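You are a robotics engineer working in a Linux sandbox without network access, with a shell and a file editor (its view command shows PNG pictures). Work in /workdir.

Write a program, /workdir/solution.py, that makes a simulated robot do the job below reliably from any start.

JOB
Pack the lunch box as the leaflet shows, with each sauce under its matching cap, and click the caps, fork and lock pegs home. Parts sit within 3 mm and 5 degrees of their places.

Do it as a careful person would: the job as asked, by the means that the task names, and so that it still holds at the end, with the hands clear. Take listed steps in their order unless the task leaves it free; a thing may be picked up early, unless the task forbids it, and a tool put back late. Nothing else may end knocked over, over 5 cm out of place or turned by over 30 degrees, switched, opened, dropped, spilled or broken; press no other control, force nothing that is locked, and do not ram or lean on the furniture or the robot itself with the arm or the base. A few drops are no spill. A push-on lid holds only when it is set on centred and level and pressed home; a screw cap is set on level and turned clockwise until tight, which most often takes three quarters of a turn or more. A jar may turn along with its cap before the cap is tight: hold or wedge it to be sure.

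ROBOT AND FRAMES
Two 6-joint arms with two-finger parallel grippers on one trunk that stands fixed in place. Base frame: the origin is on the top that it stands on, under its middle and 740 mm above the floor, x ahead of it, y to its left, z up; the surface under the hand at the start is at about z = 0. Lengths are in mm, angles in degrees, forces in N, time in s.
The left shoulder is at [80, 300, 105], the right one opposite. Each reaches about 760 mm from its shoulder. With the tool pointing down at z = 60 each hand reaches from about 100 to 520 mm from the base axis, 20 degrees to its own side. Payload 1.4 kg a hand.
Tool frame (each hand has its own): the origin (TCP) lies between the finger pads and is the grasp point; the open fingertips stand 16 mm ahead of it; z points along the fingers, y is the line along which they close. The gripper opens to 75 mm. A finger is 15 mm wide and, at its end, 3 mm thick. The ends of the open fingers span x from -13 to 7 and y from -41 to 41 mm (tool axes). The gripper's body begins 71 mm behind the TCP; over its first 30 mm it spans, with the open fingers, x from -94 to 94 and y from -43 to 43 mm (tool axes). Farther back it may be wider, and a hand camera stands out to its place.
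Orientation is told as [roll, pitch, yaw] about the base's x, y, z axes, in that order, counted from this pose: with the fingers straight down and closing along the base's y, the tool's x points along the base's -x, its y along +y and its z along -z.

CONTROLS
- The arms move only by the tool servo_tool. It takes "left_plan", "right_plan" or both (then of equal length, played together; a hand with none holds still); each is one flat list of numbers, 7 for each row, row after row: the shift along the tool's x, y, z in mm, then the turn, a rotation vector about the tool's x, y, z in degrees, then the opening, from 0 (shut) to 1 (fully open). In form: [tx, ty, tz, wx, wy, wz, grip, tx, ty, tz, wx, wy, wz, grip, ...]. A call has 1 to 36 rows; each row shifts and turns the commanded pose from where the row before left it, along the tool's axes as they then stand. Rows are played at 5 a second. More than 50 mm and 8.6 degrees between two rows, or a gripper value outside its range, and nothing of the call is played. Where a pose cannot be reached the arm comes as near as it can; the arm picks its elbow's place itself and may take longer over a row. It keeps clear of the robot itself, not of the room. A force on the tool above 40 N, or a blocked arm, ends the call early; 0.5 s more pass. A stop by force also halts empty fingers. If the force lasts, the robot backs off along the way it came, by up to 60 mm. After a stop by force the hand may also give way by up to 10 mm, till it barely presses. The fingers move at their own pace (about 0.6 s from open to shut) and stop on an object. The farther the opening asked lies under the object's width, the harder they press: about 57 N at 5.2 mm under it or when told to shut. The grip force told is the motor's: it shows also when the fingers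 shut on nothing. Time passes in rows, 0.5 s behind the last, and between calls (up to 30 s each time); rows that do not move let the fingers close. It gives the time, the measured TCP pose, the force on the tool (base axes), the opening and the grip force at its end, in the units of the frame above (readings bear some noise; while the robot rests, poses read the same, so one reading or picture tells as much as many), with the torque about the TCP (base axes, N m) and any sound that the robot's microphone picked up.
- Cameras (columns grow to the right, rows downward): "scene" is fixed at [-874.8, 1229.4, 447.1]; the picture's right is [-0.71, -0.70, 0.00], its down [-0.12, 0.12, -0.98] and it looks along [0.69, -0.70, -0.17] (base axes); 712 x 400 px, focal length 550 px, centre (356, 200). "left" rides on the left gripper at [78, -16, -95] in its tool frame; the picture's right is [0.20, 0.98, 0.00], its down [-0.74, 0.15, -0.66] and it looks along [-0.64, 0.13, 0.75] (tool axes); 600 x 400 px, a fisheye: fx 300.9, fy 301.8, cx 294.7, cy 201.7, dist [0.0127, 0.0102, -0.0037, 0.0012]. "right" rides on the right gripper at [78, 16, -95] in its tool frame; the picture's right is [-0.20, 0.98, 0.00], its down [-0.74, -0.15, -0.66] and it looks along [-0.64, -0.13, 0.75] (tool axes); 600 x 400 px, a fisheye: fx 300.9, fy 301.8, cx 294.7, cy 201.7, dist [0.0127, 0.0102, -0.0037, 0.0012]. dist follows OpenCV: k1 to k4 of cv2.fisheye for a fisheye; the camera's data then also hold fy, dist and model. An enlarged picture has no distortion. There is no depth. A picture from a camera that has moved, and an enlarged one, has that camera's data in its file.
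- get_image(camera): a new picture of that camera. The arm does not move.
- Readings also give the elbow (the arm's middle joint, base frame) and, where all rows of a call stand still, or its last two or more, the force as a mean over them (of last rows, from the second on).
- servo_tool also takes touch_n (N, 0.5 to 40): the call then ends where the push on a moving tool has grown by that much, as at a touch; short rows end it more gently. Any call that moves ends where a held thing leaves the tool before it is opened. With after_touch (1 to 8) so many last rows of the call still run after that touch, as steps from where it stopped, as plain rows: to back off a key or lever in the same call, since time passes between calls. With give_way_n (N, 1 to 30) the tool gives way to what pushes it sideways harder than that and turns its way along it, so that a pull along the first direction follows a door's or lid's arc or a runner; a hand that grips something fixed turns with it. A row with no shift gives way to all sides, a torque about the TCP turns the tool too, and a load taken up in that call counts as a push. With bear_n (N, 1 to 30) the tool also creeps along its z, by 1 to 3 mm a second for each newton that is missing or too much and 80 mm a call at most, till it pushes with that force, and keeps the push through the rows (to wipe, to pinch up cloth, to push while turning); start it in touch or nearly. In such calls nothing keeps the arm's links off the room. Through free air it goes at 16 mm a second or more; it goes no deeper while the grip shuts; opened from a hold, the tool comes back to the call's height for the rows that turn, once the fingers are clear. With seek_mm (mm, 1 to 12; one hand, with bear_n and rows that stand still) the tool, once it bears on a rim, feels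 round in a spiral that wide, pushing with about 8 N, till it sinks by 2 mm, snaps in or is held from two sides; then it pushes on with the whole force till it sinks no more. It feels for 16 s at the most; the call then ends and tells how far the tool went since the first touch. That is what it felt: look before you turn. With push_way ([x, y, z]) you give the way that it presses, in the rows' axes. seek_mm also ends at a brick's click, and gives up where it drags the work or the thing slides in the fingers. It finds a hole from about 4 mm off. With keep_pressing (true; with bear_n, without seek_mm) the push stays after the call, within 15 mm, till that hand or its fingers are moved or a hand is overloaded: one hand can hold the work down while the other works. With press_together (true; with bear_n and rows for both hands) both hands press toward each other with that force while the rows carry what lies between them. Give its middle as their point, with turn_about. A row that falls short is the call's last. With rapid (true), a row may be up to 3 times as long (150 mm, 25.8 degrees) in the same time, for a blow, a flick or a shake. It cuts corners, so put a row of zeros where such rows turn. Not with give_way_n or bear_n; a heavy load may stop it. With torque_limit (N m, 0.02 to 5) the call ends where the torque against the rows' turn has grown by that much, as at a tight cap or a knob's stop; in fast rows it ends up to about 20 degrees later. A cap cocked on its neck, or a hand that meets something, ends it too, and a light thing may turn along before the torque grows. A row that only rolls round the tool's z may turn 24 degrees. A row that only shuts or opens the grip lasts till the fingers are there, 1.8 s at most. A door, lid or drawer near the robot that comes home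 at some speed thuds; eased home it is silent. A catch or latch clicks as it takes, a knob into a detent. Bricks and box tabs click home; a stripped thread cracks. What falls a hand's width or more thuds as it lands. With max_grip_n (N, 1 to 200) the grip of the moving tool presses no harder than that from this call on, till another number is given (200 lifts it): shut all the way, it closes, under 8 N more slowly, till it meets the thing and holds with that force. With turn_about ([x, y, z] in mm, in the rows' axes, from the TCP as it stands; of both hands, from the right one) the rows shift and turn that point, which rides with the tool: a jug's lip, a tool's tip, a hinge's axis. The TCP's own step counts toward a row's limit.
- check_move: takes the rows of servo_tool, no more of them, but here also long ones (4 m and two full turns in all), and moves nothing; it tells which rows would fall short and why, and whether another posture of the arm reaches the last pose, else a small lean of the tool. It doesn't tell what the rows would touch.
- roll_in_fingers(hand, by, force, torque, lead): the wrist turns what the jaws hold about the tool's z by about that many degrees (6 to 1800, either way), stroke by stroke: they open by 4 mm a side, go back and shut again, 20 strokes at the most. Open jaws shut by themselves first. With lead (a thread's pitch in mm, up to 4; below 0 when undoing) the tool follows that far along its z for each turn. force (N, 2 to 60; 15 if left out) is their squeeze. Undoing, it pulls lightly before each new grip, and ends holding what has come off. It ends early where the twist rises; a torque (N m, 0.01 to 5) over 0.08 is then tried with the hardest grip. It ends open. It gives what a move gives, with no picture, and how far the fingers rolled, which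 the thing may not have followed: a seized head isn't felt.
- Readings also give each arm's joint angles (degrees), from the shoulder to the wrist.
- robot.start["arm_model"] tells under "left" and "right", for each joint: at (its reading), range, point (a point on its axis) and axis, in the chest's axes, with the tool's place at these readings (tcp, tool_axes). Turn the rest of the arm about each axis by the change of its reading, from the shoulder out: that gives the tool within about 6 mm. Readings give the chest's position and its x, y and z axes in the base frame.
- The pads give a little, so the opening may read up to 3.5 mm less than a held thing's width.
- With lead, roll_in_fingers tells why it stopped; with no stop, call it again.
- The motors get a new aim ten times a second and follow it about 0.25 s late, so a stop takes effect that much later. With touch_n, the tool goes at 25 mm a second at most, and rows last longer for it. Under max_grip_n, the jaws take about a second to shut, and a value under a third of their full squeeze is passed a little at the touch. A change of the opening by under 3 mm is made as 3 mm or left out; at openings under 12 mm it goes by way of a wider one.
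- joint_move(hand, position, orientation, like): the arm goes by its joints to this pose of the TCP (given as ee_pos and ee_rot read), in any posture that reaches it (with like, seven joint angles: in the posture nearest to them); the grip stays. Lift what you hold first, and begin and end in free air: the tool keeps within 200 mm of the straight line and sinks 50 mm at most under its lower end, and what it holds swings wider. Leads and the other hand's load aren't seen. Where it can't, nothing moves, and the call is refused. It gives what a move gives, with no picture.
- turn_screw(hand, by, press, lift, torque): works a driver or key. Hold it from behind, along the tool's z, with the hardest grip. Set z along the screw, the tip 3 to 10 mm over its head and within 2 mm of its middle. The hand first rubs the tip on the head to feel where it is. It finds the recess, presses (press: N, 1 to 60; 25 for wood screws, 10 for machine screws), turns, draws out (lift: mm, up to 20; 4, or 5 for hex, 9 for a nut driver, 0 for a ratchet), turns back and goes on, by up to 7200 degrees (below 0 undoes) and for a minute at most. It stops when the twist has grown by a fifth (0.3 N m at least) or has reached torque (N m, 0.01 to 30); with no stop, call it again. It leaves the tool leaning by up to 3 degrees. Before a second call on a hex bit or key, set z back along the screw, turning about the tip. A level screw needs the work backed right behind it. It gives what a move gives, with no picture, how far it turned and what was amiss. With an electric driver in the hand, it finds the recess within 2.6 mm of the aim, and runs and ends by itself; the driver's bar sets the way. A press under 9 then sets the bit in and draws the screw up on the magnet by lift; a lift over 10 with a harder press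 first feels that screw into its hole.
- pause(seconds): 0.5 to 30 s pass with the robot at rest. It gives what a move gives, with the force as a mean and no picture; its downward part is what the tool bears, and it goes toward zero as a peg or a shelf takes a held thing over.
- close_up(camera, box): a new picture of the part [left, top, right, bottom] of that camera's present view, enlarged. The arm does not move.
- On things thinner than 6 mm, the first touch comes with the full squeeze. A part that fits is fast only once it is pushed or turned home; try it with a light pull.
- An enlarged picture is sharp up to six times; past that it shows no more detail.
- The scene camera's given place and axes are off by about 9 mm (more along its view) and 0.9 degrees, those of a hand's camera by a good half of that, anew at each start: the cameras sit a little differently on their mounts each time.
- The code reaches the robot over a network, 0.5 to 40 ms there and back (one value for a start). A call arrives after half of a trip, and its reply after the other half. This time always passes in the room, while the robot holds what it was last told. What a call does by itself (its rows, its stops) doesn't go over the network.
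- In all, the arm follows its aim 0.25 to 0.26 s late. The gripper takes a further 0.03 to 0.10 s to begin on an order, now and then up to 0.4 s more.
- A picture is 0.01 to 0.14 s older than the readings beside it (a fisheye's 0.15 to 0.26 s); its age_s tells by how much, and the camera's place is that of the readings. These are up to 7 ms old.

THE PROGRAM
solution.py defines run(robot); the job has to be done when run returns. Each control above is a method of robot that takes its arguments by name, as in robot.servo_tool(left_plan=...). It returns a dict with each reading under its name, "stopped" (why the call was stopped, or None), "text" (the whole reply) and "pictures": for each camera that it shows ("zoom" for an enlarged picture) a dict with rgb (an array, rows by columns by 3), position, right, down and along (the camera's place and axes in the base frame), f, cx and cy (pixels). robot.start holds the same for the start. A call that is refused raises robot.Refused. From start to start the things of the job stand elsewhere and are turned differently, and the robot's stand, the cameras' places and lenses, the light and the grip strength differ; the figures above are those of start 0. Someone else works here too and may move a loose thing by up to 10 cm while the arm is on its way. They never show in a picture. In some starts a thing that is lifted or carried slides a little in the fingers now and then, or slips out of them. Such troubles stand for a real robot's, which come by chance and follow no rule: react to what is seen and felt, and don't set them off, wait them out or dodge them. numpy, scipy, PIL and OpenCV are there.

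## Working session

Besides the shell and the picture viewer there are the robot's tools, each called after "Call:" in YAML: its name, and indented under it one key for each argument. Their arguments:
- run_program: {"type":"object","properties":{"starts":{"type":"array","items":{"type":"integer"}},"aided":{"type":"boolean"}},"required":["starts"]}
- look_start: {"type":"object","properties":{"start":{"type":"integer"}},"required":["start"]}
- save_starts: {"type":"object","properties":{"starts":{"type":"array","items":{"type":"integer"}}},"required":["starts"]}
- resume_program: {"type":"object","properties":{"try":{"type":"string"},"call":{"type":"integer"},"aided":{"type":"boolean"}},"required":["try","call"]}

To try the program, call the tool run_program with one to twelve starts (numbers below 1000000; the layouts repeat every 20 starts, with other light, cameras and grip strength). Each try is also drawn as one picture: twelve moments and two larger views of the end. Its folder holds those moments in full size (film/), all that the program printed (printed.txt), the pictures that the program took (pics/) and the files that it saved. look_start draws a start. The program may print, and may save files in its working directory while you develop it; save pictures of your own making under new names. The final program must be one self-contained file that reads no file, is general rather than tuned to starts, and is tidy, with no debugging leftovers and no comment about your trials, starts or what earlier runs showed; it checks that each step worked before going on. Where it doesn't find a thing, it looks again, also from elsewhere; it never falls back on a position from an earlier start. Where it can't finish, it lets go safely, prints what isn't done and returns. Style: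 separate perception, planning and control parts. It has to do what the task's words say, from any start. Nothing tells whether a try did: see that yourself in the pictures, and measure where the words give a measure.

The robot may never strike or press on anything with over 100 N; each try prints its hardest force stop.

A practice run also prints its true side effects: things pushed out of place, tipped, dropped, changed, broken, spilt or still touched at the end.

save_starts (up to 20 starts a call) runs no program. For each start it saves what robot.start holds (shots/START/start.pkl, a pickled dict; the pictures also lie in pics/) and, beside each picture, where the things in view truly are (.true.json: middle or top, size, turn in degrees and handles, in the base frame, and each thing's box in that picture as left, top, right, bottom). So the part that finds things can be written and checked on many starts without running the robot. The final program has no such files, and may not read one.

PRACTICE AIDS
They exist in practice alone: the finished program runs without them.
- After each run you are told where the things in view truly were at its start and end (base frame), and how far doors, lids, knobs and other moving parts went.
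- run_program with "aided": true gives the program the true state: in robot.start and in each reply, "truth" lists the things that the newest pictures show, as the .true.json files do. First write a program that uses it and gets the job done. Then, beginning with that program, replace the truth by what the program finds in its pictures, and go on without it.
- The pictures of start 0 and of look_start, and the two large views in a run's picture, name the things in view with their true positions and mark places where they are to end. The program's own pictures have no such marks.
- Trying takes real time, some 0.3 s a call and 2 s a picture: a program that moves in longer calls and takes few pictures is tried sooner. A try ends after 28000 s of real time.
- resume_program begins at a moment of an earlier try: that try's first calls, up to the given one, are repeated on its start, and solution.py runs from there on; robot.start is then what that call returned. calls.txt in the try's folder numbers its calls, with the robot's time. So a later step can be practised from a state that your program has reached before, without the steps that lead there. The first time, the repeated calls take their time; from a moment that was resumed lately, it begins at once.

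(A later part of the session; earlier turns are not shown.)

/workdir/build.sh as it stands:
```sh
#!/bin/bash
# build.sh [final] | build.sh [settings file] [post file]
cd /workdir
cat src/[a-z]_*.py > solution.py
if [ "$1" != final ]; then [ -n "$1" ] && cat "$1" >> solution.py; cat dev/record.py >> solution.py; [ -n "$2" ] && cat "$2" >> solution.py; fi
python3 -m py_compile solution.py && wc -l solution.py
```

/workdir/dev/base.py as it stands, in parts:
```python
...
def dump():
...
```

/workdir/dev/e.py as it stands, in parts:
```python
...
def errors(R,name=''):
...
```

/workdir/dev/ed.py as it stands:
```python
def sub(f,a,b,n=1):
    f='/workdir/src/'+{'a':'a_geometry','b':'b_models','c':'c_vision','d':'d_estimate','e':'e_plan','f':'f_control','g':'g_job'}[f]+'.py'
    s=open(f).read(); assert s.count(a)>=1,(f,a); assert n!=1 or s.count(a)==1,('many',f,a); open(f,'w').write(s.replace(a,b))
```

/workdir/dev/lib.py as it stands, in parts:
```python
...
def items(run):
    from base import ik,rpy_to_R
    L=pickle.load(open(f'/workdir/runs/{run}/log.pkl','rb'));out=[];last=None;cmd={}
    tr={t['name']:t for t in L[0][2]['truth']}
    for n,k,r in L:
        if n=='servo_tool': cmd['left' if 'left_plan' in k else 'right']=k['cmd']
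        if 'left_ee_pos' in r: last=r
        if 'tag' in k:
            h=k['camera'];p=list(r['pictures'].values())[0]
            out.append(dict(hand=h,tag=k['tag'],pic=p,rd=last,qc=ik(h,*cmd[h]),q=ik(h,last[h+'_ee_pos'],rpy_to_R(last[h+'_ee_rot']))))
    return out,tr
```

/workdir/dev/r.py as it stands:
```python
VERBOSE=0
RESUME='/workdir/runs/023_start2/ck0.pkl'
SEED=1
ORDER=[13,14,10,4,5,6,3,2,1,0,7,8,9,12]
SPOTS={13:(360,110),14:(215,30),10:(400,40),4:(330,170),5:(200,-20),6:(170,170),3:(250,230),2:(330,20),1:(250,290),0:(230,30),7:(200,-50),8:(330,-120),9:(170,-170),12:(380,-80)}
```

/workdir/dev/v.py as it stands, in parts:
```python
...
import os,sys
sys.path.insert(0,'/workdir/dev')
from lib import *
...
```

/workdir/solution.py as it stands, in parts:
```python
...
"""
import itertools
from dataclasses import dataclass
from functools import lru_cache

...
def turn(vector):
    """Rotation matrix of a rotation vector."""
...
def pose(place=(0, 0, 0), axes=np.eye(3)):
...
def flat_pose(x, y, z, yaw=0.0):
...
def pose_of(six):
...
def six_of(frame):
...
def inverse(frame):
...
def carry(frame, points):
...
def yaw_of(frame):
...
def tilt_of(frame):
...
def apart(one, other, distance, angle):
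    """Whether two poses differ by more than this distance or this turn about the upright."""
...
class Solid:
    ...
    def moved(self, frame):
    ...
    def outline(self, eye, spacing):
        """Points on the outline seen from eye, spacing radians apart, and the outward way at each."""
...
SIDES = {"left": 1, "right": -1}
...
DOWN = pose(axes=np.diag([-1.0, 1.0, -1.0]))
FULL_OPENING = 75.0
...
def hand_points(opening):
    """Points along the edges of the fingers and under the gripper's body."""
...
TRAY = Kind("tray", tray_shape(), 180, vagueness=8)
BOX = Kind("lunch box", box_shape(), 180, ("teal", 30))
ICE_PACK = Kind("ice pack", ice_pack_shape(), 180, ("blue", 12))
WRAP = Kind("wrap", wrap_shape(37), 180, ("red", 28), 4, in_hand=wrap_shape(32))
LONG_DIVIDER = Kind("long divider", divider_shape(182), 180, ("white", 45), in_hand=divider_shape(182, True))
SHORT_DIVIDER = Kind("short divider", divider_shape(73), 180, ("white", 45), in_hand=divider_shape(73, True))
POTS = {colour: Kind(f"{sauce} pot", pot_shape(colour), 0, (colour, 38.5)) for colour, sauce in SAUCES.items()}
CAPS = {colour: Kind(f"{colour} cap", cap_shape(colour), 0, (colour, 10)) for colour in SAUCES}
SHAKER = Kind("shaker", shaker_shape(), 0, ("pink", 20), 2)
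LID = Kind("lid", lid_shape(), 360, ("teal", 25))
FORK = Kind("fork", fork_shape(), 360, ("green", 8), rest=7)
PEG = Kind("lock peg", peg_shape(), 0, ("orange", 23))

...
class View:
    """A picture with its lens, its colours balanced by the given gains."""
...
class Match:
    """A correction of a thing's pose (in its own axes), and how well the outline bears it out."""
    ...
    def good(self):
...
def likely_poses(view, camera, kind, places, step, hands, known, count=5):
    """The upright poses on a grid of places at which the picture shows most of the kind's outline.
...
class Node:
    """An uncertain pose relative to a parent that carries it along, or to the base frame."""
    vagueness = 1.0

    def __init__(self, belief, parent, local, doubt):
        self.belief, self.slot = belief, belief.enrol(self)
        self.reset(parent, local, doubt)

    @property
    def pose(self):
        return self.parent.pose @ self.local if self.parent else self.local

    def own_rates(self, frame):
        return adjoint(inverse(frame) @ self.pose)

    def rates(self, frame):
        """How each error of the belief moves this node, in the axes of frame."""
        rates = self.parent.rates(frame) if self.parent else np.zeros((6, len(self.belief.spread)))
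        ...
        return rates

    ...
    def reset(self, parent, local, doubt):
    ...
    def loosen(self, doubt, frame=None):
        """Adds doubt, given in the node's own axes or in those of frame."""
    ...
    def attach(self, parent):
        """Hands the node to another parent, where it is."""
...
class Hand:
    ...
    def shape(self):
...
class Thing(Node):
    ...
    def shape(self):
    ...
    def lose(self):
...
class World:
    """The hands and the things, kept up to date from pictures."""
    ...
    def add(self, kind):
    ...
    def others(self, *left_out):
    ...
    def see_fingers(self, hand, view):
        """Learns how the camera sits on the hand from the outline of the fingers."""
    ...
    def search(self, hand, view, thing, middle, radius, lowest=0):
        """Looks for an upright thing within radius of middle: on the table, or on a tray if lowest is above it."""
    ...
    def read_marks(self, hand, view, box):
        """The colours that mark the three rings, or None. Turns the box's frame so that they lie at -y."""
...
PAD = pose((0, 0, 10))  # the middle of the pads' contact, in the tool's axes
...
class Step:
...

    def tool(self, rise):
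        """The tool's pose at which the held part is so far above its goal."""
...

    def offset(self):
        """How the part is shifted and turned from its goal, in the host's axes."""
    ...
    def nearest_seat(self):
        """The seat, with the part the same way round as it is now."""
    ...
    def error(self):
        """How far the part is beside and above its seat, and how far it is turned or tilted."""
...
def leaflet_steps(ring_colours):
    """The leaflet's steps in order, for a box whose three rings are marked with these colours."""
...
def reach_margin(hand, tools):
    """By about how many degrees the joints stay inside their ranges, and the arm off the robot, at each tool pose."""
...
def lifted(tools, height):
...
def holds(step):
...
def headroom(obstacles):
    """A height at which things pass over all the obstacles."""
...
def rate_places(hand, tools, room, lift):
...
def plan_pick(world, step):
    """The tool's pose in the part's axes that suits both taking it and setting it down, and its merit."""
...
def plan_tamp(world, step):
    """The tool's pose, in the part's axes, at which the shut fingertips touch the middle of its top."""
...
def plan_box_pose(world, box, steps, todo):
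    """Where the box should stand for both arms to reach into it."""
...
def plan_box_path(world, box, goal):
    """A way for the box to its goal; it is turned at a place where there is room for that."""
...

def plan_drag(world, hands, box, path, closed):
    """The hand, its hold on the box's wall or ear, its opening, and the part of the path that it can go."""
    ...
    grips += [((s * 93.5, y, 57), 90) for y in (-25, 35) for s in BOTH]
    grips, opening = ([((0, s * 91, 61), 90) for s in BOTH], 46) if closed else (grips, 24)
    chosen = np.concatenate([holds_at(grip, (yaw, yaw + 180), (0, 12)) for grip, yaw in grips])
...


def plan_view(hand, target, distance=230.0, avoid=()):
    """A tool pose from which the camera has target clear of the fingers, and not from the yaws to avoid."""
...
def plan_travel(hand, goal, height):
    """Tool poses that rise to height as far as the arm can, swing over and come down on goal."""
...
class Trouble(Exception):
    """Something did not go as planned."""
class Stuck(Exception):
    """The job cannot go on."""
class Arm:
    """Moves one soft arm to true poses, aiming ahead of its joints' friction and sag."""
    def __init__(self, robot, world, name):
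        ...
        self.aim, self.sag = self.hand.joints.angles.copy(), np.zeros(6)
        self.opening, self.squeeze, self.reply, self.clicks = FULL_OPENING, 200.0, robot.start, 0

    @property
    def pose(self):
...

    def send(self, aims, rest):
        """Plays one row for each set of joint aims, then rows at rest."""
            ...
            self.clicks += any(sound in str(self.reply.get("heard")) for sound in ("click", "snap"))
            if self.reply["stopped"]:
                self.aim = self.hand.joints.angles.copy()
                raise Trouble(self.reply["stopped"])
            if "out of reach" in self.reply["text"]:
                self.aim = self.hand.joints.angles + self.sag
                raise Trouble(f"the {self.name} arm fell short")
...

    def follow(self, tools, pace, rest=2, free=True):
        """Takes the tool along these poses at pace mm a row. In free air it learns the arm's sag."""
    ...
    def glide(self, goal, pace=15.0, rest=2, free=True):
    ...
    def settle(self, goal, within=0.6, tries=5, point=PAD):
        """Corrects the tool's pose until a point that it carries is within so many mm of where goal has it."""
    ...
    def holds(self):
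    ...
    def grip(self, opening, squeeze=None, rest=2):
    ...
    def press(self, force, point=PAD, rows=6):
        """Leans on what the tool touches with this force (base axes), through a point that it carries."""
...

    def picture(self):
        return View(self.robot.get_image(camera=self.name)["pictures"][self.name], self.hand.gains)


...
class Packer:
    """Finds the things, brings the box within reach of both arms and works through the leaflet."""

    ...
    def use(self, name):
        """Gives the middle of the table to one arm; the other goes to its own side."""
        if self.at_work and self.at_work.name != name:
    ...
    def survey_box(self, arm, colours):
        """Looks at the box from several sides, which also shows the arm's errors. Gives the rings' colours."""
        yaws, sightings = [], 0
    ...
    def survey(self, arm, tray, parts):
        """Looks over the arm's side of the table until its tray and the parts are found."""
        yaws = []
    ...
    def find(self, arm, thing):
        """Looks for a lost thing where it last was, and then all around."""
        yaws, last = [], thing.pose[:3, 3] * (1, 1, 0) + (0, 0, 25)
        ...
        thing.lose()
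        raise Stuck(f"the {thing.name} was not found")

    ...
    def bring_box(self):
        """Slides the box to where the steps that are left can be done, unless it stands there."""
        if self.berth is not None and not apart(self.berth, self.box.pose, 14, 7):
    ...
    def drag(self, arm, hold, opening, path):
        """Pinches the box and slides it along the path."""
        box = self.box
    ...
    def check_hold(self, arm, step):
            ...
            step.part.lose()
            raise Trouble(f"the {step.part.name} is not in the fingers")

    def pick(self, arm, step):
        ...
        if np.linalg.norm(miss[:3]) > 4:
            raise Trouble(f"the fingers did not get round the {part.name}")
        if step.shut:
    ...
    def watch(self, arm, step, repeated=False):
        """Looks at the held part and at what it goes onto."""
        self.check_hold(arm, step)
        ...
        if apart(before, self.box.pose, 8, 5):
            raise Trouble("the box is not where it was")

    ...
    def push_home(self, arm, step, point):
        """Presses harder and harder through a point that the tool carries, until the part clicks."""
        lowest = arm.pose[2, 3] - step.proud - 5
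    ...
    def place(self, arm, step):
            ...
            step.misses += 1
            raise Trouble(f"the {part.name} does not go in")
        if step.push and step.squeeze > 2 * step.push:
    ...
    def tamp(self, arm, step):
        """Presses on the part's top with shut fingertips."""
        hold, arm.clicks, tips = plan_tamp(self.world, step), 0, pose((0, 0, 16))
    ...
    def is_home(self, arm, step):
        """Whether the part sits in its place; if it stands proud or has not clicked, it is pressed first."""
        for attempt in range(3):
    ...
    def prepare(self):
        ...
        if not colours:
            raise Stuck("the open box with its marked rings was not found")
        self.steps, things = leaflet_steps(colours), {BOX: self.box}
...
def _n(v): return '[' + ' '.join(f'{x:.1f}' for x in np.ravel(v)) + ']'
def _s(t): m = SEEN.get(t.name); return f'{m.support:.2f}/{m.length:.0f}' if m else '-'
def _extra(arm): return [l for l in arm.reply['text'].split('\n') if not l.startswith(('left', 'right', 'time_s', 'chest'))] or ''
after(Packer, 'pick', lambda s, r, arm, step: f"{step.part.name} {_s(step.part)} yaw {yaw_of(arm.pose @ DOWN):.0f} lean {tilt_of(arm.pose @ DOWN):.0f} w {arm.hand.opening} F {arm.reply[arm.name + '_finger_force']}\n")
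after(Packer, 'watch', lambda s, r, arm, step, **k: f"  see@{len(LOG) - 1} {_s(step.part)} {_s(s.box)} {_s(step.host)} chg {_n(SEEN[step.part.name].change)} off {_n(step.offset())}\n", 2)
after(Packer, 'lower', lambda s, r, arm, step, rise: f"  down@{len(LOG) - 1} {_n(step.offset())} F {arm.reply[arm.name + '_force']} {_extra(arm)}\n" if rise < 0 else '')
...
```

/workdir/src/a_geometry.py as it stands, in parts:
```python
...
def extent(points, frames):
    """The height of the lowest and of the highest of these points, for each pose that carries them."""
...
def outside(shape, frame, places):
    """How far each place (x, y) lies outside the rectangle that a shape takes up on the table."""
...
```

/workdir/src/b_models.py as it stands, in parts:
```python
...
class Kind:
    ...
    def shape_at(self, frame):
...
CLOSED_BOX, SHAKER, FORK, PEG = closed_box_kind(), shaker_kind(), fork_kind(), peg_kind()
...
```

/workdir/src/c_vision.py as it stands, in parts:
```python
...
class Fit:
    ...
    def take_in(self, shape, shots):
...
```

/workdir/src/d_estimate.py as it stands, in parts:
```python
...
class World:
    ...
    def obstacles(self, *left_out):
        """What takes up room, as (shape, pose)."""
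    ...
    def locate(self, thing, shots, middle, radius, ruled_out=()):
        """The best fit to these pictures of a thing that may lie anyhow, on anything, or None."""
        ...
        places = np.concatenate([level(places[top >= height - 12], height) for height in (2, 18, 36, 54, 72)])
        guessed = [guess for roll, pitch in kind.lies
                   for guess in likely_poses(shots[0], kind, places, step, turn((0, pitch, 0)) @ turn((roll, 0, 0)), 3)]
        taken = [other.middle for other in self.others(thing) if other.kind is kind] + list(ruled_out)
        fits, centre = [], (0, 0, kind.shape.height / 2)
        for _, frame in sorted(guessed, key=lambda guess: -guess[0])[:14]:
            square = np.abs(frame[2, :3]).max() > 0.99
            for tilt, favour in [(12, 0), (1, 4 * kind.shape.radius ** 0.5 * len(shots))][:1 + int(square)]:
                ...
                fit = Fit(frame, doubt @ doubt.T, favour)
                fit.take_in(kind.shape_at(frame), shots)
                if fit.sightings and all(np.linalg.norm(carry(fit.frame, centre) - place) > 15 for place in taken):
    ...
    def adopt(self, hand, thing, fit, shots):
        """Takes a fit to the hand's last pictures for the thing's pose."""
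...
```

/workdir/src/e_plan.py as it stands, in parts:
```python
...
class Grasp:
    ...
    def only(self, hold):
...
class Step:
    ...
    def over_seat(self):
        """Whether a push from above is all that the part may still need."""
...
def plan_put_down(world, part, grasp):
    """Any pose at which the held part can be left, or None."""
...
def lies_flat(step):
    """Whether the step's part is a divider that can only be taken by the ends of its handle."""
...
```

```bash
cd /workdir; python3 - <<'E'
import sys; sys.path.insert(0,'dev')
from ed import sub
sub('f','''        self.opening, self.squeeze, self.reply, self.clicks = FULL_OPENING, 200.0, robot.start, 0
''','''        self.opening, self.squeeze, self.reply, self.clicks = FULL_OPENING, 200.0, robot.start, 0
        self.view_yaws = []
''')
sub('f','''    def send(self, aims, rest):''','''    @property
    def load(self):
        return [thing for thing in self.world.others() if thing.parent is self.hand.tool]

    def send(self, aims, rest):''')
sub('f','''            if self.reply["stopped"]:
                self.aim = self.hand.joints.angles.copy()
''','''            if self.reply["stopped"]:
                self.aim = self.hand.joints.angles.copy()
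                for thing in self.load if "left the tool" in self.reply["stopped"] else ():
                    thing.lose()
''')
sub('f','''    def picture(self):
        return View(self.robot.get_image(camera=self.name)["pictures"][self.name], self.hand.gains)
''','''    def outline(self):
        """Points of the hand and of what it holds, in the tool's axes."""
        return np.concatenate([hand_points(FULL_OPENING)] + [carry(thing.local, thing.shape.corners) for thing in self.load])

    def safe_height(self):
        return max(headroom(self.world.obstacles()), 80) + (0 if self.load else 6)

    def travel(self, goal):
        """Goes to goal over the top of everything. Empty fingers open."""
        if not self.load:
            self.opening = FULL_OPENING
        self.follow(plan_travel(self.hand, goal, self.safe_height(), self.outline()), 30.0, 3)

    def park(self):
        self.travel(flat_pose(240, 310 * self.hand.side, 155) @ DOWN)

    def back_off(self):
        """Lifts the hand straight up, over everything if it can. Empty fingers then open."""
        rise = max(self.safe_height() - extent(self.outline(), self.pose)[0], 23)
        while rise > 23 and reach_margin(self.hand, lifted(self.pose, rise)) < 1:
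            rise -= 5
        self.glide(lifted(self.pose, rise - 8), 10, 0, free=False)
        if not self.load:
            self.opening = FULL_OPENING
        self.glide(lifted(self.pose, 8), 10, 3)

    def recover(self, trouble):
        print(f"Trying again: {trouble}")
        if not self.load and self.holds():
            self.opening = min(self.hand.opening + 8, FULL_OPENING)
        with suppress(Trouble):
            self.send([], 2)
            self.back_off()

    def picture(self):
        return View(self.robot.get_image(camera=self.name)["pictures"][self.name], self.hand.gains)

    def view_of(self, target, distance=230.0, unlike=1):
        """A picture of target, from another side than so many of the last ones."""
        tool, yaw = plan_view(self.hand, np.asarray(target, float), distance, self.view_yaws[:unlike])
        self.view_yaws.insert(0, yaw)
        try:
            self.travel(tool)
        except Trouble as trouble:
            self.recover(trouble)
        return self.picture()
''')
sub('a','import itertools\n','import itertools\nfrom contextlib import suppress\n')
sub('d','''        guessed = [guess for roll, pitch in kind.lies
                   for guess in likely_poses(shots[0], kind, places, step, turn((0, pitch, 0)) @ turn((roll, 0, 0)), 3)]
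''','''        guessed = [(*guess, shots[first:] + shots[:first]) for roll, pitch in kind.lies for first, shot in enumerate(shots[:2])
                   for guess in likely_poses(shot, kind, places, step, turn((0, pitch, 0)) @ turn((roll, 0, 0)), 3)]
''')
sub('d','''        for _, frame in sorted(guessed, key=lambda guess: -guess[0])[:14]:''','''        for _, frame, in_turn in sorted(guessed, key=lambda guess: -guess[0])[:8 + 4 * len(shots)]:''')
sub('d','fit.take_in(kind.shape_at(frame), shots)','fit.take_in(kind.shape_at(frame), in_turn)')
E
cat > src/g_job.py <<'E'


# ======================================================================================
# The job: looking for things
# ======================================================================================

NUDGED = (0.7, 0.7, 0, 0, 0, 0.4)  # doubt that the box gains when something is put into it
PUSHED = (6, 6, 0.3, 0.3, 0.3, 4)  # doubt about a resting thing that is not quite where it was
GRIPPED = (0.8, 0.4, 1, 0.5, 1.2, 0.5)  # doubt about a part in the fingers, in the tool's axes
CARRIED = (0.3, 0.1, 0.3, 0.2, 0.5, 0.2)
SLID = (2, 0.3, 7, 0.3, 4, 0.3)
SEATED = (1, 1, 1, 1, 1, 1)  # doubt about a part that was let go in its seat
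UNSEATED = (4, 4, 4, 5, 5, 4)
PROBES = [(0, 0), (0, 0), (2, 0), (-2, 0), (0, 1.5), (0, -1.5)]  # where to aim, in the tool's axes, after each miss


class Scout:
    """Moves the hands' cameras about until things are found. One arm at a time is at work."""

    def __init__(self, robot):
        self.world = World(robot.start)
        self.arms = {name: Arm(robot, self.world, name) for name in SIDES}
        self.arm, self.box, self.just_found = self.arms["left"], self.world.add(BOX), None

    def use(self, name):
        """Gives the middle of the table to one arm; the other goes to its own side."""
        if self.arm.name != name:
            self.arm.park()
        self.arm = self.arms[name]

    def calibrate(self, arm):
        arm.park()
        for opening in (FULL_OPENING, 42, 14):
            arm.grip(opening, rest=3)
            self.world.see_fingers(arm.hand, arm.picture())

    def survey_box(self, colours):
        """Looks at the box from several sides, which also shows the arm's errors. Gives the rings' colours."""
        sightings = 0
        for count, (x, y) in enumerate([(310, 0), (300, 70), (300, -70), (380, 0), (230, 0), (310, 0), (310, 0)]):
            target = self.box.pose[:3, 3] + (0, 0, 40) if self.box.found else (x, y, 40)
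            view = self.arm.view_of(target, 250, count)
            if self.observe(view, self.box, target, 220):
                sightings += 1
                colours = colours or self.world.read_marks(self.arm.hand, view, self.box)
            if sightings >= 3 and colours:
                break
        return colours

    def survey(self, parts):
        """Looks over the arm's side of the table until its tray and the parts are found."""
        tray, hand = self.world.add(TRAY), self.arm.hand
        for thing in [tray] + parts:
            thing.local = flat_pose(320, 300 * hand.side, 0)
        for count, (x, y) in enumerate([(-45, 0), (10, -30), (-50, 40), (-70, -50), (40, 40), (0, -110), (0, 110)]):
            middle = tray.pose[:3, 3]
            view = self.arm.view_of(middle + (x, y * hand.side, 20), 260, int(count > 1))
            for thing in [tray] + parts:
                if thing.found:
                    seen = self.world.see(hand, view, thing)
                    thing.found = seen.good() or seen.in_view < 2 * thing.shape.radius
                if not thing.found:
                    on_tray = tray.found and count < 3
                    self.world.search(hand, view, thing, tray.pose[:3, 3] if on_tray else middle, 260 - 60 * on_tray, on_tray)
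            if count and all(thing.found for thing in [tray] + parts):
                break
        self.world.holders += [(part.kind.holder, part.pose) for part in parts if part.found and part.kind.holder]

    def observe(self, view, thing, middle=None, radius=135):
        """Updates a resting thing from a picture, searching for it if it has been moved."""
        if thing.found and self.world.see(self.arm.hand, view, thing, (PUSHED, pose(thing.middle))).good():
            return True
        return not thing.handled and self.world.search(self.arm.hand, view, thing, thing.middle if middle is None else middle, radius)

    def pinpoint(self, thing, first, fit):
        """Checks where a thing seems to lie in a first shot by two more from close by, and takes that for its pose."""
        middle, shots = carry(fit.frame, (0, 0, thing.kind.shape.height / 2)), [first]
        for count, distance in enumerate((210, 170)):
            shots.insert(0, self.world.shot(self.arm.hand, self.arm.view_of(middle, distance, count + 1), thing))
        fit = self.world.locate(thing, shots, middle, 25)
        if fit and fit.sightings > 1 and fit.merit > 0:
            self.world.adopt(self.arm.hand, thing, fit, shots)
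            if thing.middle[2] > 8 and outside(self.box.shape, self.box.pose, thing.middle[:2]) == 0:
                thing.attach(self.box)
        return thing.found

    def find(self, thing):
        """Looks for a lost thing where it last was, and then all around."""
        last, ruled_out = np.r_[thing.middle[:2], 25], []
        around = [np.array([x, y, 25]) for x in (210, 380) for y in range(-420, 421, 140)]
        for target in [last, last] + sorted(around, key=lambda place: np.linalg.norm(place - last)):
            if not self.arm.load and target[1] * self.arm.hand.side < -90:
                self.use("left" if target[1] > 0 else "right")
            view = self.arm.view_of(target, 250)
            if not self.observe(view, thing, target, 200) and thing is not self.box:
                self.world.see(self.arm.hand, view, self.box, (PUSHED,))
                shot = self.world.shot(self.arm.hand, view, thing)
                fit = self.world.locate(thing, [shot], target, 160, ruled_out)
                ruled_out = [fit] if fit and not self.pinpoint(thing, shot, fit) else []
            if thing.found:
                self.just_found = thing
                return
        raise Stuck(f"the {thing.name} was not found")


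# ======================================================================================
# The job: handling things
# ======================================================================================


class Handler(Scout):
    """Takes, puts down, puts in and presses home, by sight."""

    def approach(self, thing, hold, opening):
        """Brings the fingers to just over a hold on a thing, looking on the way."""
        arm, planned, trusted, self.just_found = self.arm, thing.pose, self.just_found is thing, None
        arm.travel(above(planned @ hold, 45))
        if not self.observe(arm.picture(), thing) and not trusted:
            thing.lose()
        if thing.found and not apart(planned, thing.pose, 15, 10):
            arm.opening = opening
            arm.glide(above(thing.pose @ hold, 24), 10, 3)
            self.observe(arm.picture(), thing)
        if not thing.found or apart(planned, thing.pose, 15, 10):
            raise Trouble(f"the {thing.name} is not where it was")
        arm.settle(above(thing.pose @ hold, 20), 1.0)
        arm.glide(above(thing.pose @ hold, 5), 8, 1)

    def reach_round(self, thing, hold, opening, shallow=False):
        """Brings the open fingers to a hold; in a shallow one their tips come to rest on the thing."""
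        self.approach(thing, hold, opening)
        if shallow:
            self.arm.settle(above(thing.pose @ hold, 4), 0.7, 3)
            self.arm.glide(above(thing.pose @ hold, -2.5), 3, 2, free=False)
        else:
            self.arm.glide(thing.pose @ hold, 4, 1)
            self.arm.settle(thing.pose @ hold, 0.8, 3)

    def drag(self, hold, opening, path):
        """Pinches the box and slides it along the path."""
        arm, box = self.arm, self.box
        self.reach_round(box, hold, opening)
        arm.grip(0, 40)
        start = box.pose
        hold = inverse(start) @ arm.pose
        try:
            arm.follow(lifted(np.r_[start[None], path] @ hold, 4), 14, 1, free=False)
            arm.glide(path[-1] @ hold, 6, 2, free=False)
            arm.glide(arm.pose, rest=1, free=False)
        finally:
            there = arm.pose @ inverse(hold)
            box.reset(None, flat_pose(*there[:2, 3], 0, yaw_of(there)), (5, 5, 0.2, 0.1, 0.1, 3))
            arm.grip(opening)
        arm.back_off()
        if not self.observe(arm.picture(), box):
            box.lose()
            self.find(box)

    def check_hold(self, step):
        if not (step.part.held and -9 < self.arm.hand.opening - step.grasp.width < 5 and self.arm.holds()):
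            step.part.lose()
            raise Trouble(f"the {step.part.name} is not in the fingers")

    def take(self, step):
        """Closes the fingers on the part."""
        part = step.part
        step.grasp, step.spot = plan_pick(self.world, step)
        self.use(step.grasp.hand.name)
        arm, hold = self.arm, step.grasp.holds[0]
        self.reach_round(part, hold, step.grasp.width + 12, step.grasp.shallow)
        miss = six_of(inverse(hold @ PAD) @ inverse(part.pose) @ arm.pose @ PAD)
        if np.linalg.norm(miss[:3]) > 4:
            part.lose()
            raise Trouble(f"the fingers did not get round the {part.name}")
        if step.shut:
            arm.grip(step.width + 2, step.squeeze)
        arm.grip(step.shut, step.squeeze)
        miss *= (not step.grasp.shallow) * np.array((1, 0, 1, 0, 0, 0)) + (0, 0, 0, 0, 1, 0)
        part.reset(arm.hand.tool, inverse(hold @ PAD @ pose_of(miss) @ inverse(PAD)), np.zeros(6))
        part.loosen(GRIPPED, arm.pose @ PAD)
        part.handled, step.clicked = True, False
        self.check_hold(step)

    def pick(self, step):
        self.take(step)
        self.arm.glide(lifted(self.arm.pose, 25), 8, 0, free=False)
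        self.check_hold(step)

    def put_down(self, step):
        """Sets the held part on its spot and lets go."""
        arm, part = self.arm, step.part
        arm.travel(lifted(step.spot @ inverse(part.local), 30))
        self.check_hold(step)
        self.world.see(arm.hand, arm.picture(), part, (SLID, arm.pose @ PAD))
        goal = step.spot @ inverse(part.local)
        arm.settle(lifted(goal, 10), 1.0, point=part.local)
        arm.glide(lifted(goal, -2 if step.shut else -5), 4, 2, free=False)
        arm.glide(arm.pose, rest=1, free=False)
        arm.grip(step.grasp.width + 12)
        part.lose()
        arm.back_off()

    def watch(self, step, repeated=False):
        """Looks at the held part and at what it goes onto."""
        self.check_hold(step)
        arm, part, before = self.arm, step.part, self.box.pose
        view = arm.picture()
        if not repeated:
            part.loosen(CARRIED, arm.pose @ PAD)
        self.world.see(arm.hand, view, part, (SLID, arm.pose @ PAD), repeated)
        seen = self.world.see(arm.hand, view, self.box, (PUSHED,))
        if step.host is not self.box:
            seen = max(seen, self.world.see(arm.hand, view, step.host), key=Match.good)
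        if not seen.good() and seen.in_view > 80 and not self.observe(view, self.box):
            self.box.lose()
        if not self.box.found or apart(before, self.box.pose, 8, 5):
            raise Trouble("the box is not where it was")

    def lower(self, step, rise):
        """Lowers the held part in short moves to so far above its goal, or until something stops it."""
        now = step.offset()[2]
        for aim in np.linspace(now, rise, int(abs(now - rise) / 9) + 2)[1:]:
            self.arm.glide(step.tool(aim), 5, 1, free=aim > step.guide + 1)
            if step.offset()[2] - aim > 4:
                break

    def align(self, step, rise):
        """Brings the held part to so far above its goal, by sight."""
        self.lower(step, rise)
        for _ in range(3):
            self.arm.send([], 2)
            self.watch(step, repeated=True)
            if np.linalg.norm(step.offset()[:2]) < 0.8 and np.abs(step.offset()[3:5]).max() < 1.2:
                return
            self.arm.settle(step.tool(rise), 0.6, 4, step.part.local)

    def push_home(self, step, point):
        """Presses harder and harder through a point that the tool carries, until the part clicks."""
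        arm, lowest = self.arm, self.arm.pose[2, 3] - step.proud - 5
        for share in (0.5, 0.9, 1.3, 1.6, 1.9):
            if not arm.clicks and arm.pose[2, 3] > lowest:
                arm.press(np.array([0, 0, -share * step.push]), point)

    def let_go(self, step, rise=0):
        """Leaves the held part in its seat; one that can be pushed home in the fingers is pushed first."""
        arm, part = self.arm, step.part
        if step.pushed_in_fingers:
            self.push_home(step, part.local)
        arm.glide(arm.pose, rest=1, free=False)
        arm.grip(step.grasp.width + 6)
        doubt = np.multiply(SEATED, (1, 1, 1 + rise / 2, 1, 1 + rise / 8, bool(step.kind.period)))
        part.reset(step.host, step.nearest_seat(), doubt)
        self.box.loosen(NUDGED)
        arm.back_off()
        step.clicked = bool(step.push and arm.clicks)

    def place(self, step):
        arm, part = self.arm, step.part
        (step.goal,), (rise,), _ = rate_places(self.world, step, step.grasp.only(inverse(part.local)))
        beside = (inverse(step.host.pose) @ step.tool(0))[:2, :2] @ PROBES[step.misses % len(PROBES)]
        step.goal, seat = pose((*beside, 0)) @ step.goal, (step.host.pose @ step.seat)[:3, 3]
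        clear = headroom(self.world.obstacles(), seat) - seat[2]
        arm.travel(step.tool(clear))
        self.watch(step)
        arm.settle(step.tool(clear - 6), 1.0, point=part.local)
        self.align(step, step.guide + 4)
        arm.clicks, highest = 0, max(step.proud, rise + 4)
        self.lower(step, rise - 2)
        if step.offset()[2] > highest:
            self.box.loosen(NUDGED)
            self.watch(step)
        if step.offset()[2] > highest:
            step.misses += 1
            raise Trouble(f"the {part.name} does not go in")
        self.let_go(step, rise)

    def tamp(self, step):
        """Presses on the part's top with shut fingertips."""
        arm, tips = self.arm, pose((0, 0, 16))
        hold = plan_tamp(self.world, step, arm.hand)
        self.approach(step.part, hold, 0)
        arm.clicks = 0
        arm.glide(step.part.pose @ hold, 4, 1, free=False)
        if step.push:
            self.push_home(step, tips)
        else:
            self.arm.glide(step.host.pose @ step.nearest_seat() @ hold, 4, 1, free=False)
            arm.press(np.array([0, 0, -5.0]), tips)
        step.part.reset(step.host, step.nearest_seat(), np.multiply(SEATED, (1, 1, 3, 2, 2, bool(step.kind.period))))
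        self.box.loosen(NUDGED)
        arm.back_off()
        step.clicked = bool(step.push and arm.clicks)

    def inspect(self, step):
        """Looks at a part in its seat, from other sides if need be. False if it is not seen there."""
        arm = self.arm
        arm.view_yaws.insert(0, yaw_of(arm.pose @ DOWN))
        for count in range(3):
            view = arm.view_of(step.part.middle, 190, count) if count else arm.picture()
            self.observe(view, self.box)
            if self.world.see(arm.hand, view, step.part, (UNSEATED,)).good():
                return True
        return False

    def is_home(self, step, seen=False):
        """Whether the part sits in its place; if it stands proud or has not clicked, it is pressed first."""
        for attempt in range(3):
            if not (seen and not attempt or self.inspect(step) or step.clicked):
                step.part.lose()
                return False
            beside, above, turned = step.error()
            if step.clicked or beside < 2.6 and above < 2.6 and turned < 6 and (not step.push or attempt == 2):
                return True
            if not step.over_seat() or step.shut or attempt == 2:
                return False
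            if step.pushed_in_fingers:
                self.take(step)
                self.arm.clicks = 0
                self.let_go(step)
            else:
                self.tamp(step)


# ======================================================================================
# The job: the whole
# ======================================================================================


class Packer(Handler):
    """Finds the things, brings the box within reach of both arms and works through the leaflet."""

    def __init__(self, robot):
        super().__init__(robot)
        self.steps, self.done, self.berth = [], [], None

    @property
    def todo(self):
        return [step for step in self.steps if step not in self.done]

    def prepare(self):
        colours = None
        for arm in self.arms.values():
            self.calibrate(arm)
        for name in SIDES:
            self.use(name)
            colours = self.survey_box(colours)
        if not colours:
            raise Stuck("the open box with its marked rings was not found")
        self.steps, things = leaflet_steps(colours), {BOX: self.box, CLOSED_BOX: self.box}
        for step in self.steps:
            step.part, step.host = self.world.add(step.kind), things[step.onto]
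            things[step.kind] = step.part
        for name in reversed(SIDES):
            self.use(name)
            self.survey(sorted((step.part for step in self.steps if step.hand == name), key=lambda part: -part.shape.radius))

    def bring_box(self, step):
        """Slides the box to where the steps that are left can be done, unless it stands there."""
        if self.berth is not None and not apart(self.berth, self.box.pose, 14, 7) and not lies_flat(step):
            return
        goal = plan_box_pose(self.world, self.box, self.steps, [step] if lies_flat(step) else self.todo)
        hands = [arm.hand for arm in self.arms.values() if not arm.load]
        for _ in range(7):
            if not apart(goal, self.box.pose, 14, 7):
                break
            plan = plan_drag(self.world, hands, self.box, plan_box_path(self.world, self.box, goal))
            if plan is None:
                break
            self.use(plan[0])
            self.drag(*plan[1:])
        self.berth = None if lies_flat(step) else self.box.pose

    def advance(self, step):
        """Takes the part one move nearer to its place. True once it is home."""
        part = step.part
        for thing in (self.box, part):
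            if not thing.found:
                self.find(thing)
        if not (part.held and step.grasp.shallow):
            self.bring_box(step)
        if not part.held:
            if self.just_found is part and step.over_seat():
                self.use(step.hand)
                part.attach(step.host)
                return self.is_home(step, seen=True)
            self.pick(step)
        self.use(step.grasp.hand.name)
        if step.spot is not None:
            self.put_down(step)
            return False
        self.place(step)
        return self.is_home(step)

    def carry_out(self, step):
        for _ in range(16):
            try:
                if self.advance(step):
                    self.done.append(step)
                    return
            except Trouble as trouble:
                self.arm.recover(trouble)
        raise Stuck(f"the {step.part.name} could not be put in its place")

    def close_box(self):
        """From now on the box, its lid and all that is in it are one thing."""
        self.box.kind = CLOSED_BOX
        for step in self.done:
            step.part.found = False

    def review(self):
        """Looks over the uppermost parts once more. Those that are not in their places count as not done."""
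        covered = (ICE_PACK, *POTS.values())
        for step in [step for step in self.done if step.part.found and step.kind not in covered]:
            if not self.inspect(step):
                step.part.lose()
                self.done.remove(step)

    def work(self):
        reviews = 0
        while self.todo:
            step = self.todo[0]
            self.carry_out(step)
            if step.kind is LID:
                self.close_box()
            elif (not self.todo or self.todo[0].kind is LID) and reviews < 5:
                self.review()
                reviews += 1

    def finish(self):
        """Puts down what is still held and takes the hands clear."""
        for step in self.steps:
            if step.part.held:
                with suppress(Trouble):
                    self.use(step.grasp.hand.name)
                    step.spot = plan_put_down(self.world, step.part, step.grasp.only(inverse(step.part.local)))
                    if step.spot is not None:
                        self.put_down(step)
        with suppress(Trouble):
            self.arm.park()


def run(robot):
    packer = Packer(robot)
    try:
        packer.prepare()
        packer.work()
        print("The lunch box is packed.")
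    except (Stuck, Trouble) as reason:
        print(f"Stopped: {reason}. Not done: {', '.join(step.kind.name for step in packer.todo) or 'the whole job'}.")
    packer.finish()
E
python3 - <<'E'
import sys; sys.path.insert(0,'/workdir/dev')
from ed import sub
sub('e','''    def tool(self, rise):''','''    @property
    def pushed_in_fingers(self):
        return 0 < 2 * self.push < self.squeeze

    def tool(self, rise):''')
sub('e','def plan_drag(world, hands, box, path, closed):','def plan_drag(world, hands, box, path):')
sub('e','46) if closed else','46) if box.kind is CLOSED_BOX else')
sub('d','''        taken = [other.middle for other in self.others(thing) if other.kind is kind] + list(ruled_out)
        fits, centre = [], (0, 0, kind.shape.height / 2)
''','''        fits, centre = [], (0, 0, kind.shape.height / 2)
        taken = [other.middle for other in self.others(thing) if other.kind is kind] + [carry(fit.frame, centre) for fit in ruled_out]
''')
E
cat > dev/record.py <<'E'


# ---- development recorder ----
import pickle, traceback, time
LOG = []
class Recorder:
    def __init__(self, robot):
        self._r = robot; self.start = robot.start; self.Refused = robot.Refused; self.n = 0
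        self._log('start', {}, robot.start)
    def _log(self, name, kw, r):
        s = dict(r); s['pictures'] = {c: {k: v for k, v in p.items() if k != 'rgb'} for c, p in (r.get('pictures') or {}).items()}
        LOG.append((name, kw, s))
    def __getattr__(self, name):
        def call(**kw):
            r = getattr(self._r, name)(**kw); self._log(name, kw, r); return r
        return call
NOTES = []
def note(*a, **k): NOTES.append((len(LOG) - 1, a, k))
_sight = World.sight
def sight(self, hand, view, thing):
    m = _sight(self, hand, view, thing); cam = inverse(hand.camera.pose)
    note('sight', thing.kind.name, hand=hand.name, frame=cam @ thing.pose, change=m.change, prior=m.prior, spread=m.spread, support=m.support, length=m.length, surprise=m.surprise,
         found=thing.found, held=thing.held, gains=hand.gains, camera=hand.camera.pose,
         hands=[(h.opening, cam @ h.tool.pose) for h in self.hands.values()], others=[(t.kind.name, cam @ t.pose) for t in self.others(thing)])
    return m
World.sight = sight
_shot = World.shot
def shot(self, hand, view, thing):
    cam = inverse(hand.camera.pose)
    note('shot', thing.kind.name, hand=hand.name, camera=hand.camera.pose, gains=hand.gains,
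         hands=[(h.opening, cam @ h.tool.pose) for h in self.hands.values()], others=[(t.kind.name, cam @ t.pose) for t in self.others(thing)])
    return _shot(self, hand, view, thing)
World.shot = shot
_send = Arm.send
def send(self, aims, rest):
    ok = _send(self, aims, rest)
    note('send', self.name, aim=self.aim.copy(), q=self.hand.joints.angles.copy(), sag=self.sag.copy(), pose=self.pose, ok=ok); return ok
Arm.send = send
VERBOSE = globals().get('VERBOSE', 1)
SEEN = {}
_see = World.see
def see(self, hand, view, thing, *a):
    SEEN[thing.name] = m = _see(self, hand, view, thing, *a); return m
World.see = see
TRACE = []
def say(text, level=1):
    TRACE.append(text)
    if VERBOSE >= level: print(text, end='')
def after(cls, name, text, level=1):
    f = getattr(cls, name)
    def g(self, *a, **k):
        r = f(self, *a, **k)
        say(text(self, r, *a, **k), level)
        return r
    setattr(cls, name, g)
def _n(v, d=1): return '[' + ' '.join(f'{x:.{d}f}' for x in np.ravel(v)) + ']'
def _s(t): m = SEEN.get(t.name); return f'{m.support:.2f}/{m.length:.0f}' if m else '-'
def _at(): return f'@{len(LOG) - 1}'
def _extra(arm): return arm.reply.get('heard') or ''
def _truth(name, place):
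    key = {'lock peg': 'peg'}.get(name, name.replace(' cap', ' pot cap'))
    for _, _, r in LOG[::-1][:3]:
        ts = [t for t in r.get('truth') or [] if key in t['name'] and ('cap' in key) == ('cap' in t['name'])]
        if ts:
            t = min(ts, key=lambda t: np.linalg.norm(t['centre'] - place)); return f" true {_n(t['centre'], 0)} {t.get('tilt')}"
    return ''
def _lean(tool): return f"yaw {yaw_of(tool @ DOWN):.0f} lean {np.degrees(np.arcsin(-tool[2, 0])):.0f} roll {np.degrees(np.arcsin(tool[2, 1])):.0f}"
after(Handler, 'take', lambda s, r, step: f"{step.part.name}{_at()} {s.arm.name} {_s(step.part)} {_lean(s.arm.pose)} w {s.arm.hand.opening} F {s.arm.reply[s.arm.name + '_finger_force']}"
      + (f" -> {_n(step.spot[:3, 3], 0)} tilt {tilt_of(step.spot):.0f} {_lean(step.spot @ step.grasp.holds[0])}" if step.spot is not None else '') + '\n')
after(Handler, 'watch', lambda s, r, step, **k: f"  see{_at()} {_s(step.part)} {_s(s.box)} {_s(step.host)} chg {_n(SEEN[step.part.name].change)} off {_n(step.offset())}\n", 2)
after(Handler, 'lower', lambda s, r, step, rise: f"  down{_at()} {_n(step.offset())} F {s.arm.reply[s.arm.name + '_force']} {_extra(s.arm)}\n" if rise < step.guide else '')
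after(Arm, 'press', lambda s, r, force, *a: f"  press{_at()} {-force[2]:.0f} z {s.pose[2, 3]:.1f} F {s.reply[s.name + '_force']} {_extra(s)}\n")
after(Handler, 'inspect', lambda s, r, step: f"  set{_at()} {step.part.name} {r} {_s(step.part)} {_n(step.error())} {'CLICK' * step.clicked}\n")
after(Handler, 'drag', lambda s, r, *a: f"drag {s.arm.name} -> {_n(s.box.pose[:2, 3])} {yaw_of(s.box.pose):.0f}\n")
def _located(s, fit, thing, shots, *a):
    note('fit', thing.kind.name, frame=fit and fit.frame)
    return f"  locate{_at()} {len(shots)} " + (f"m {fit.merit:.0f} n {fit.sightings} {_n(carry(fit.frame, (0, 0, thing.kind.shape.height / 2)), 0)} {tilt_of(fit.frame):.0f}\n" if fit else 'none\n')
after(World, 'locate', _located)
after(Scout, 'find', lambda s, r, thing: f"found {thing.name}{_at()} {_n(thing.middle, 0)} {tilt_of(thing.pose):.0f}{_truth(thing.name, thing.middle)}\n", 0)
after(Packer, 'prepare', lambda s, r: f"missing {[t.name for t in s.world.things if not t.found]} box {_n(s.box.pose[:2, 3])} {yaw_of(s.box.pose):.0f}{_at()}\n", 0)
_recover = Arm.recover
def recover(self, trouble):
    TRACE.append(f'TROUBLE{_at()} {trouble}\n'); print(_at(), end=' '); return _recover(self, trouble)
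Arm.recover = recover
RESUME = globals().get('RESUME')
_KINDS = {k.name: k for k in [TRAY, BOX, CLOSED_BOX, ICE_PACK, WRAP, LONG_DIVIDER, SHORT_DIVIDER, *POTS.values(), *CAPS.values(), SHAKER, LID, FORK, PEG]}
class _Save(pickle.Pickler):
    def persistent_id(self, o):
        if isinstance(o, type) and globals().get(o.__name__) is o and o.__module__ == Packer.__module__: return ('class', o.__name__)
        if isinstance(o, Kind): return ('kind', o.name)
        if isinstance(o, Shape): return ('holder', [k.name for k in _KINDS.values() if k.holder is o][0])
        if isinstance(o, Recorder): return ('robot', '')
        if isinstance(o, dict) and 'pictures' in o: return ('reply', '')
def _load(path, robot):
    class Load(pickle.Unpickler):
        def persistent_load(self, p):
            return {'class': lambda n: globals()[n], 'kind': lambda n: _KINDS[n], 'holder': lambda n: _KINDS[n].holder, 'robot': lambda n: robot, 'reply': lambda n: robot.start}[p[0]](p[1])
    return Load(open(path, 'rb')).load()
_advance = Packer.advance
def advance(self, step):
    say(f'[{self.steps.index(step)}{_at()}] ')
    _Save(open(f'ck{len(LOG) - 1}.pkl', 'wb')).dump(self)
    return _advance(self, step)
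Packer.advance = advance
def _resume(robot):
    packer = _load(RESUME, robot)
    colours = [c for s in packer.steps for c in POTS if s.kind is POTS[c]]
    for old, new in zip(packer.steps, leaflet_steps(colours)):
        old.__dict__.update({k: v for k, v in new.__dict__.items() if k not in ('part', 'host', 'goal', 'grasp', 'spot', 'clicked', 'misses')})
    try: packer.work()
    except Stuck as e: print('STUCK', e); packer.finish()
_run = run
def run(robot):
    try: (_resume if RESUME else _run)(Recorder(robot))
    except Exception: print(traceback.format_exc()[-500:])
    finally: pickle.dump((LOG, NOTES), open('log.pkl', 'wb')); open('trace.txt', 'w').write(''.join(TRACE))
np.set_printoptions(suppress=True, linewidth=200)
E
echo "VERBOSE=0" > dev/r.py; ./build.sh dev/r.py; cat dev/lib.py; python3 -m pyflakes solution.py 2>/dev/null | head
```

```text
2301 solution.py
import sys,pickle,json,time,glob
for _f in sorted(glob.glob('/workdir/src/[a-z]_*.py')):
    exec(compile(open(_f).read(),_f,'exec'))
from PIL import Image
from scipy.optimize import least_squares
np.set_printoptions(precision=2,suppress=True,linewidth=200)
def overlay(view,sets,scale=1):
    im=cv2.resize(view.rgb.clip(0,255).astype(np.uint8),None,fx=scale,fy=scale,interpolation=cv2.INTER_CUBIC)
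    for px,col in sets:
        for u,v in px:
            if abs(u)<5000 and abs(v)<5000: cv2.circle(im,(int(((u+.5)*scale-.5)*16),int(((v+.5)*scale-.5)*16)),14,col,-1,cv2.LINE_AA,4)
    return im
def sheet(ims,cols,out='/workdir/pics/m.png',scale=1):
    h=max(i.shape[0] for i in ims);w=max(i.shape[1] for i in ims)
    W=np.zeros((h*((len(ims)+cols-1)//cols),w*cols,3),np.uint8)
    for k,i in enumerate(ims): W[h*(k//cols):h*(k//cols)+i.shape[0],w*(k%cols):w*(k%cols)+i.shape[1]]=i
    if scale!=1: W=cv2.resize(W,None,fx=scale,fy=scale,interpolation=cv2.INTER_AREA)
    Image.fromarray(W).save(out)
def show(view,solids,T,others=(),scale=1):
    c=Contour(view,solids,T,others)
    if not len(c.points): return overlay(view,[],scale)
    o,w=c.borders(view,3);ok=((abs(o)<2.5*np.hypot(.3,.12*c.scale)[:,None])&(w>.15)).any(1)
    return overlay(view,[(c.pixels[~ok],(255,0,255)),(c.pixels[ok],(255,255,0))],scale)
def shape_rates(view,c,S,S2,T):
    """pixel shift of contour c when solids S become S2 (same corner order)"""
    out=np.zeros(len(c.points));S=S.looks;S2=S2.looks
    for i,(a,b) in enumerate(zip(S,S2)):
        m=c.owners==i
        if not m.any() or np.allclose(a.corners,b.corners): continue
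        if not hasattr(c,'loc'): c.loc={}
        if i not in c.loc:
            A,B=a.corners[a.edges[:,0]],a.corners[a.edges[:,1]];P=c.points[m][:,None]
            t=(((P-A)*(B-A)).sum(2)/((B-A)**2).sum(1)).clip(0,1)
            e=np.linalg.norm(A+t[...,None]*(B-A)-P,axis=2).argmin(1);c.loc[i]=(a.edges[e],t[np.arange(len(e)),e][:,None])
        e,t=c.loc[i]
        Q=b.corners[e[:,0]]*(1-t)+b.corners[e[:,1]]*t
        out[m]=((view.pixels(carry(T,Q))-c.pixels[m])*c.normals[m]).sum(1)
    return out
def bundle(V,model,d,free,reaches=(6,4,3,3),sig={},verbose=True):
    """V: dicts with view, id (shared pose), T via poses[id] @ v.get('L'); prior (T0, cov); others(v)"""
    d=dict(d);d0=dict(d);nf=len(free);groups={}
    for v in V: groups.setdefault(v.get('id',id(v)),[]).append(v)
    for reach in reaches:
        blocks=[];cache={}
        for g in groups.values():
            R=[];Y=[];W=[]
            for v in g:
                key=v.get('key',0)
                if key not in cache: cache[key]=(model(d,v),[model({**d,k:d[k]+.05},v) for k in free])
                S,S2=cache[key];T=v['T'];w=v['view'];c=Contour(w,S,T,v.get('others',()))
                if len(c.points)<5: continue
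                o,wt=c.borders(w,reach);k=(wt*np.exp(-.5*(o/reach*1.5)**2)).argmax(1);n=np.arange(len(k))
                J=slopes(lambda x:(w.pixels(carry(T@pose_of(x),c.points))*c.normals).sum(1),6)
                Js=np.array([shape_rates(w,c,S,s,T)/.05 for s in S2]).reshape(nf,len(n)).T
                R.append(np.c_[J,Js]);Y.append(o[n,k]);W.append(ramp(wt[n,k],.1,.5))
            if not R: continue
            T0,cov=g[0].get('prior',(g[0]['T'],np.eye(6)*100))
            blocks.append([np.concatenate(R),np.concatenate(Y),np.concatenate(W),np.linalg.inv(cov),six_of(inverse(g[0]['T'])@T0),g,np.zeros(6)])
        x=np.zeros(nf);pw=np.array([1/sig.get(k,3.)**2 for k in free])
        for _ in range(8):
            H=np.diag(pw);b=pw*[d0[k]-d[k] for k in free];keep=[];E=[]
            for R,Y,W,Pi,m,g,p in blocks:
                e=Y-R@np.r_[p,x];ww=W/(1+(e/max(.35,reach/6))**2);E.append(e[W>.5])
                A=(R.T*ww)@R;y=(R.T*ww)@Y;A[:6,:6]+=Pi;y[:6]+=Pi@m
                Ai=np.linalg.inv(A[:6,:6]);H=H+A[6:,6:]-A[6:,:6]@Ai@A[:6,6:];b=b+y[6:]-A[6:,:6]@Ai@y[:6];keep.append((Ai,A[:6,6:],y[:6]))
            x=np.linalg.solve(H,b) if nf else x
            for bl,(Ai,B,y) in zip(blocks,keep): bl[6]=Ai@(y-B@x)
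        for bl in blocks:
            for v in bl[5]: v['T']=v['T']@pose_of(bl[6])
        for k,s in zip(free,x): d[k]+=s
    E=np.concatenate(E);sd=np.sqrt(np.diag(np.linalg.inv(H))) if nf else []
    if verbose: print('n',len(E),'med',np.median(abs(E)).round(3),'p90',np.percentile(abs(E),90).round(2),' '.join(f'{k}={d[k]:.2f}({s:.2f})' for k,s in zip(free,sd)))
    return d
def nominal(h): return camera_mount(SIDES[h])
def cam_cov(T,sig):
    """covariance of thing-frame perturbation from camera-frame sigmas"""
    A=slopes(lambda x:six_of(inverse(T)@pose_of(x)@T),6)
    return A@np.diag(np.square(sig))@A.T
def items(run):
    from base import ik,rpy_to_R
    L=pickle.load(open(f'/workdir/runs/{run}/log.pkl','rb'));out=[];last=None;cmd={}
    tr={t['name']:t for t in L[0][2]['truth']}
    for n,k,r in L:
        if n=='servo_tool': cmd['left' if 'left_plan' in k else 'right']=k['cmd']
        if 'left_ee_pos' in r: last=r
        if 'tag' in k:
            h=k['camera'];p=list(r['pictures'].values())[0]
            out.append(dict(hand=h,tag=k['tag'],pic=p,rd=last,qc=ik(h,*cmd[h]),q=ik(h,last[h+'_ee_pos'],rpy_to_R(last[h+'_ee_rot']))))
    return out,tr
```

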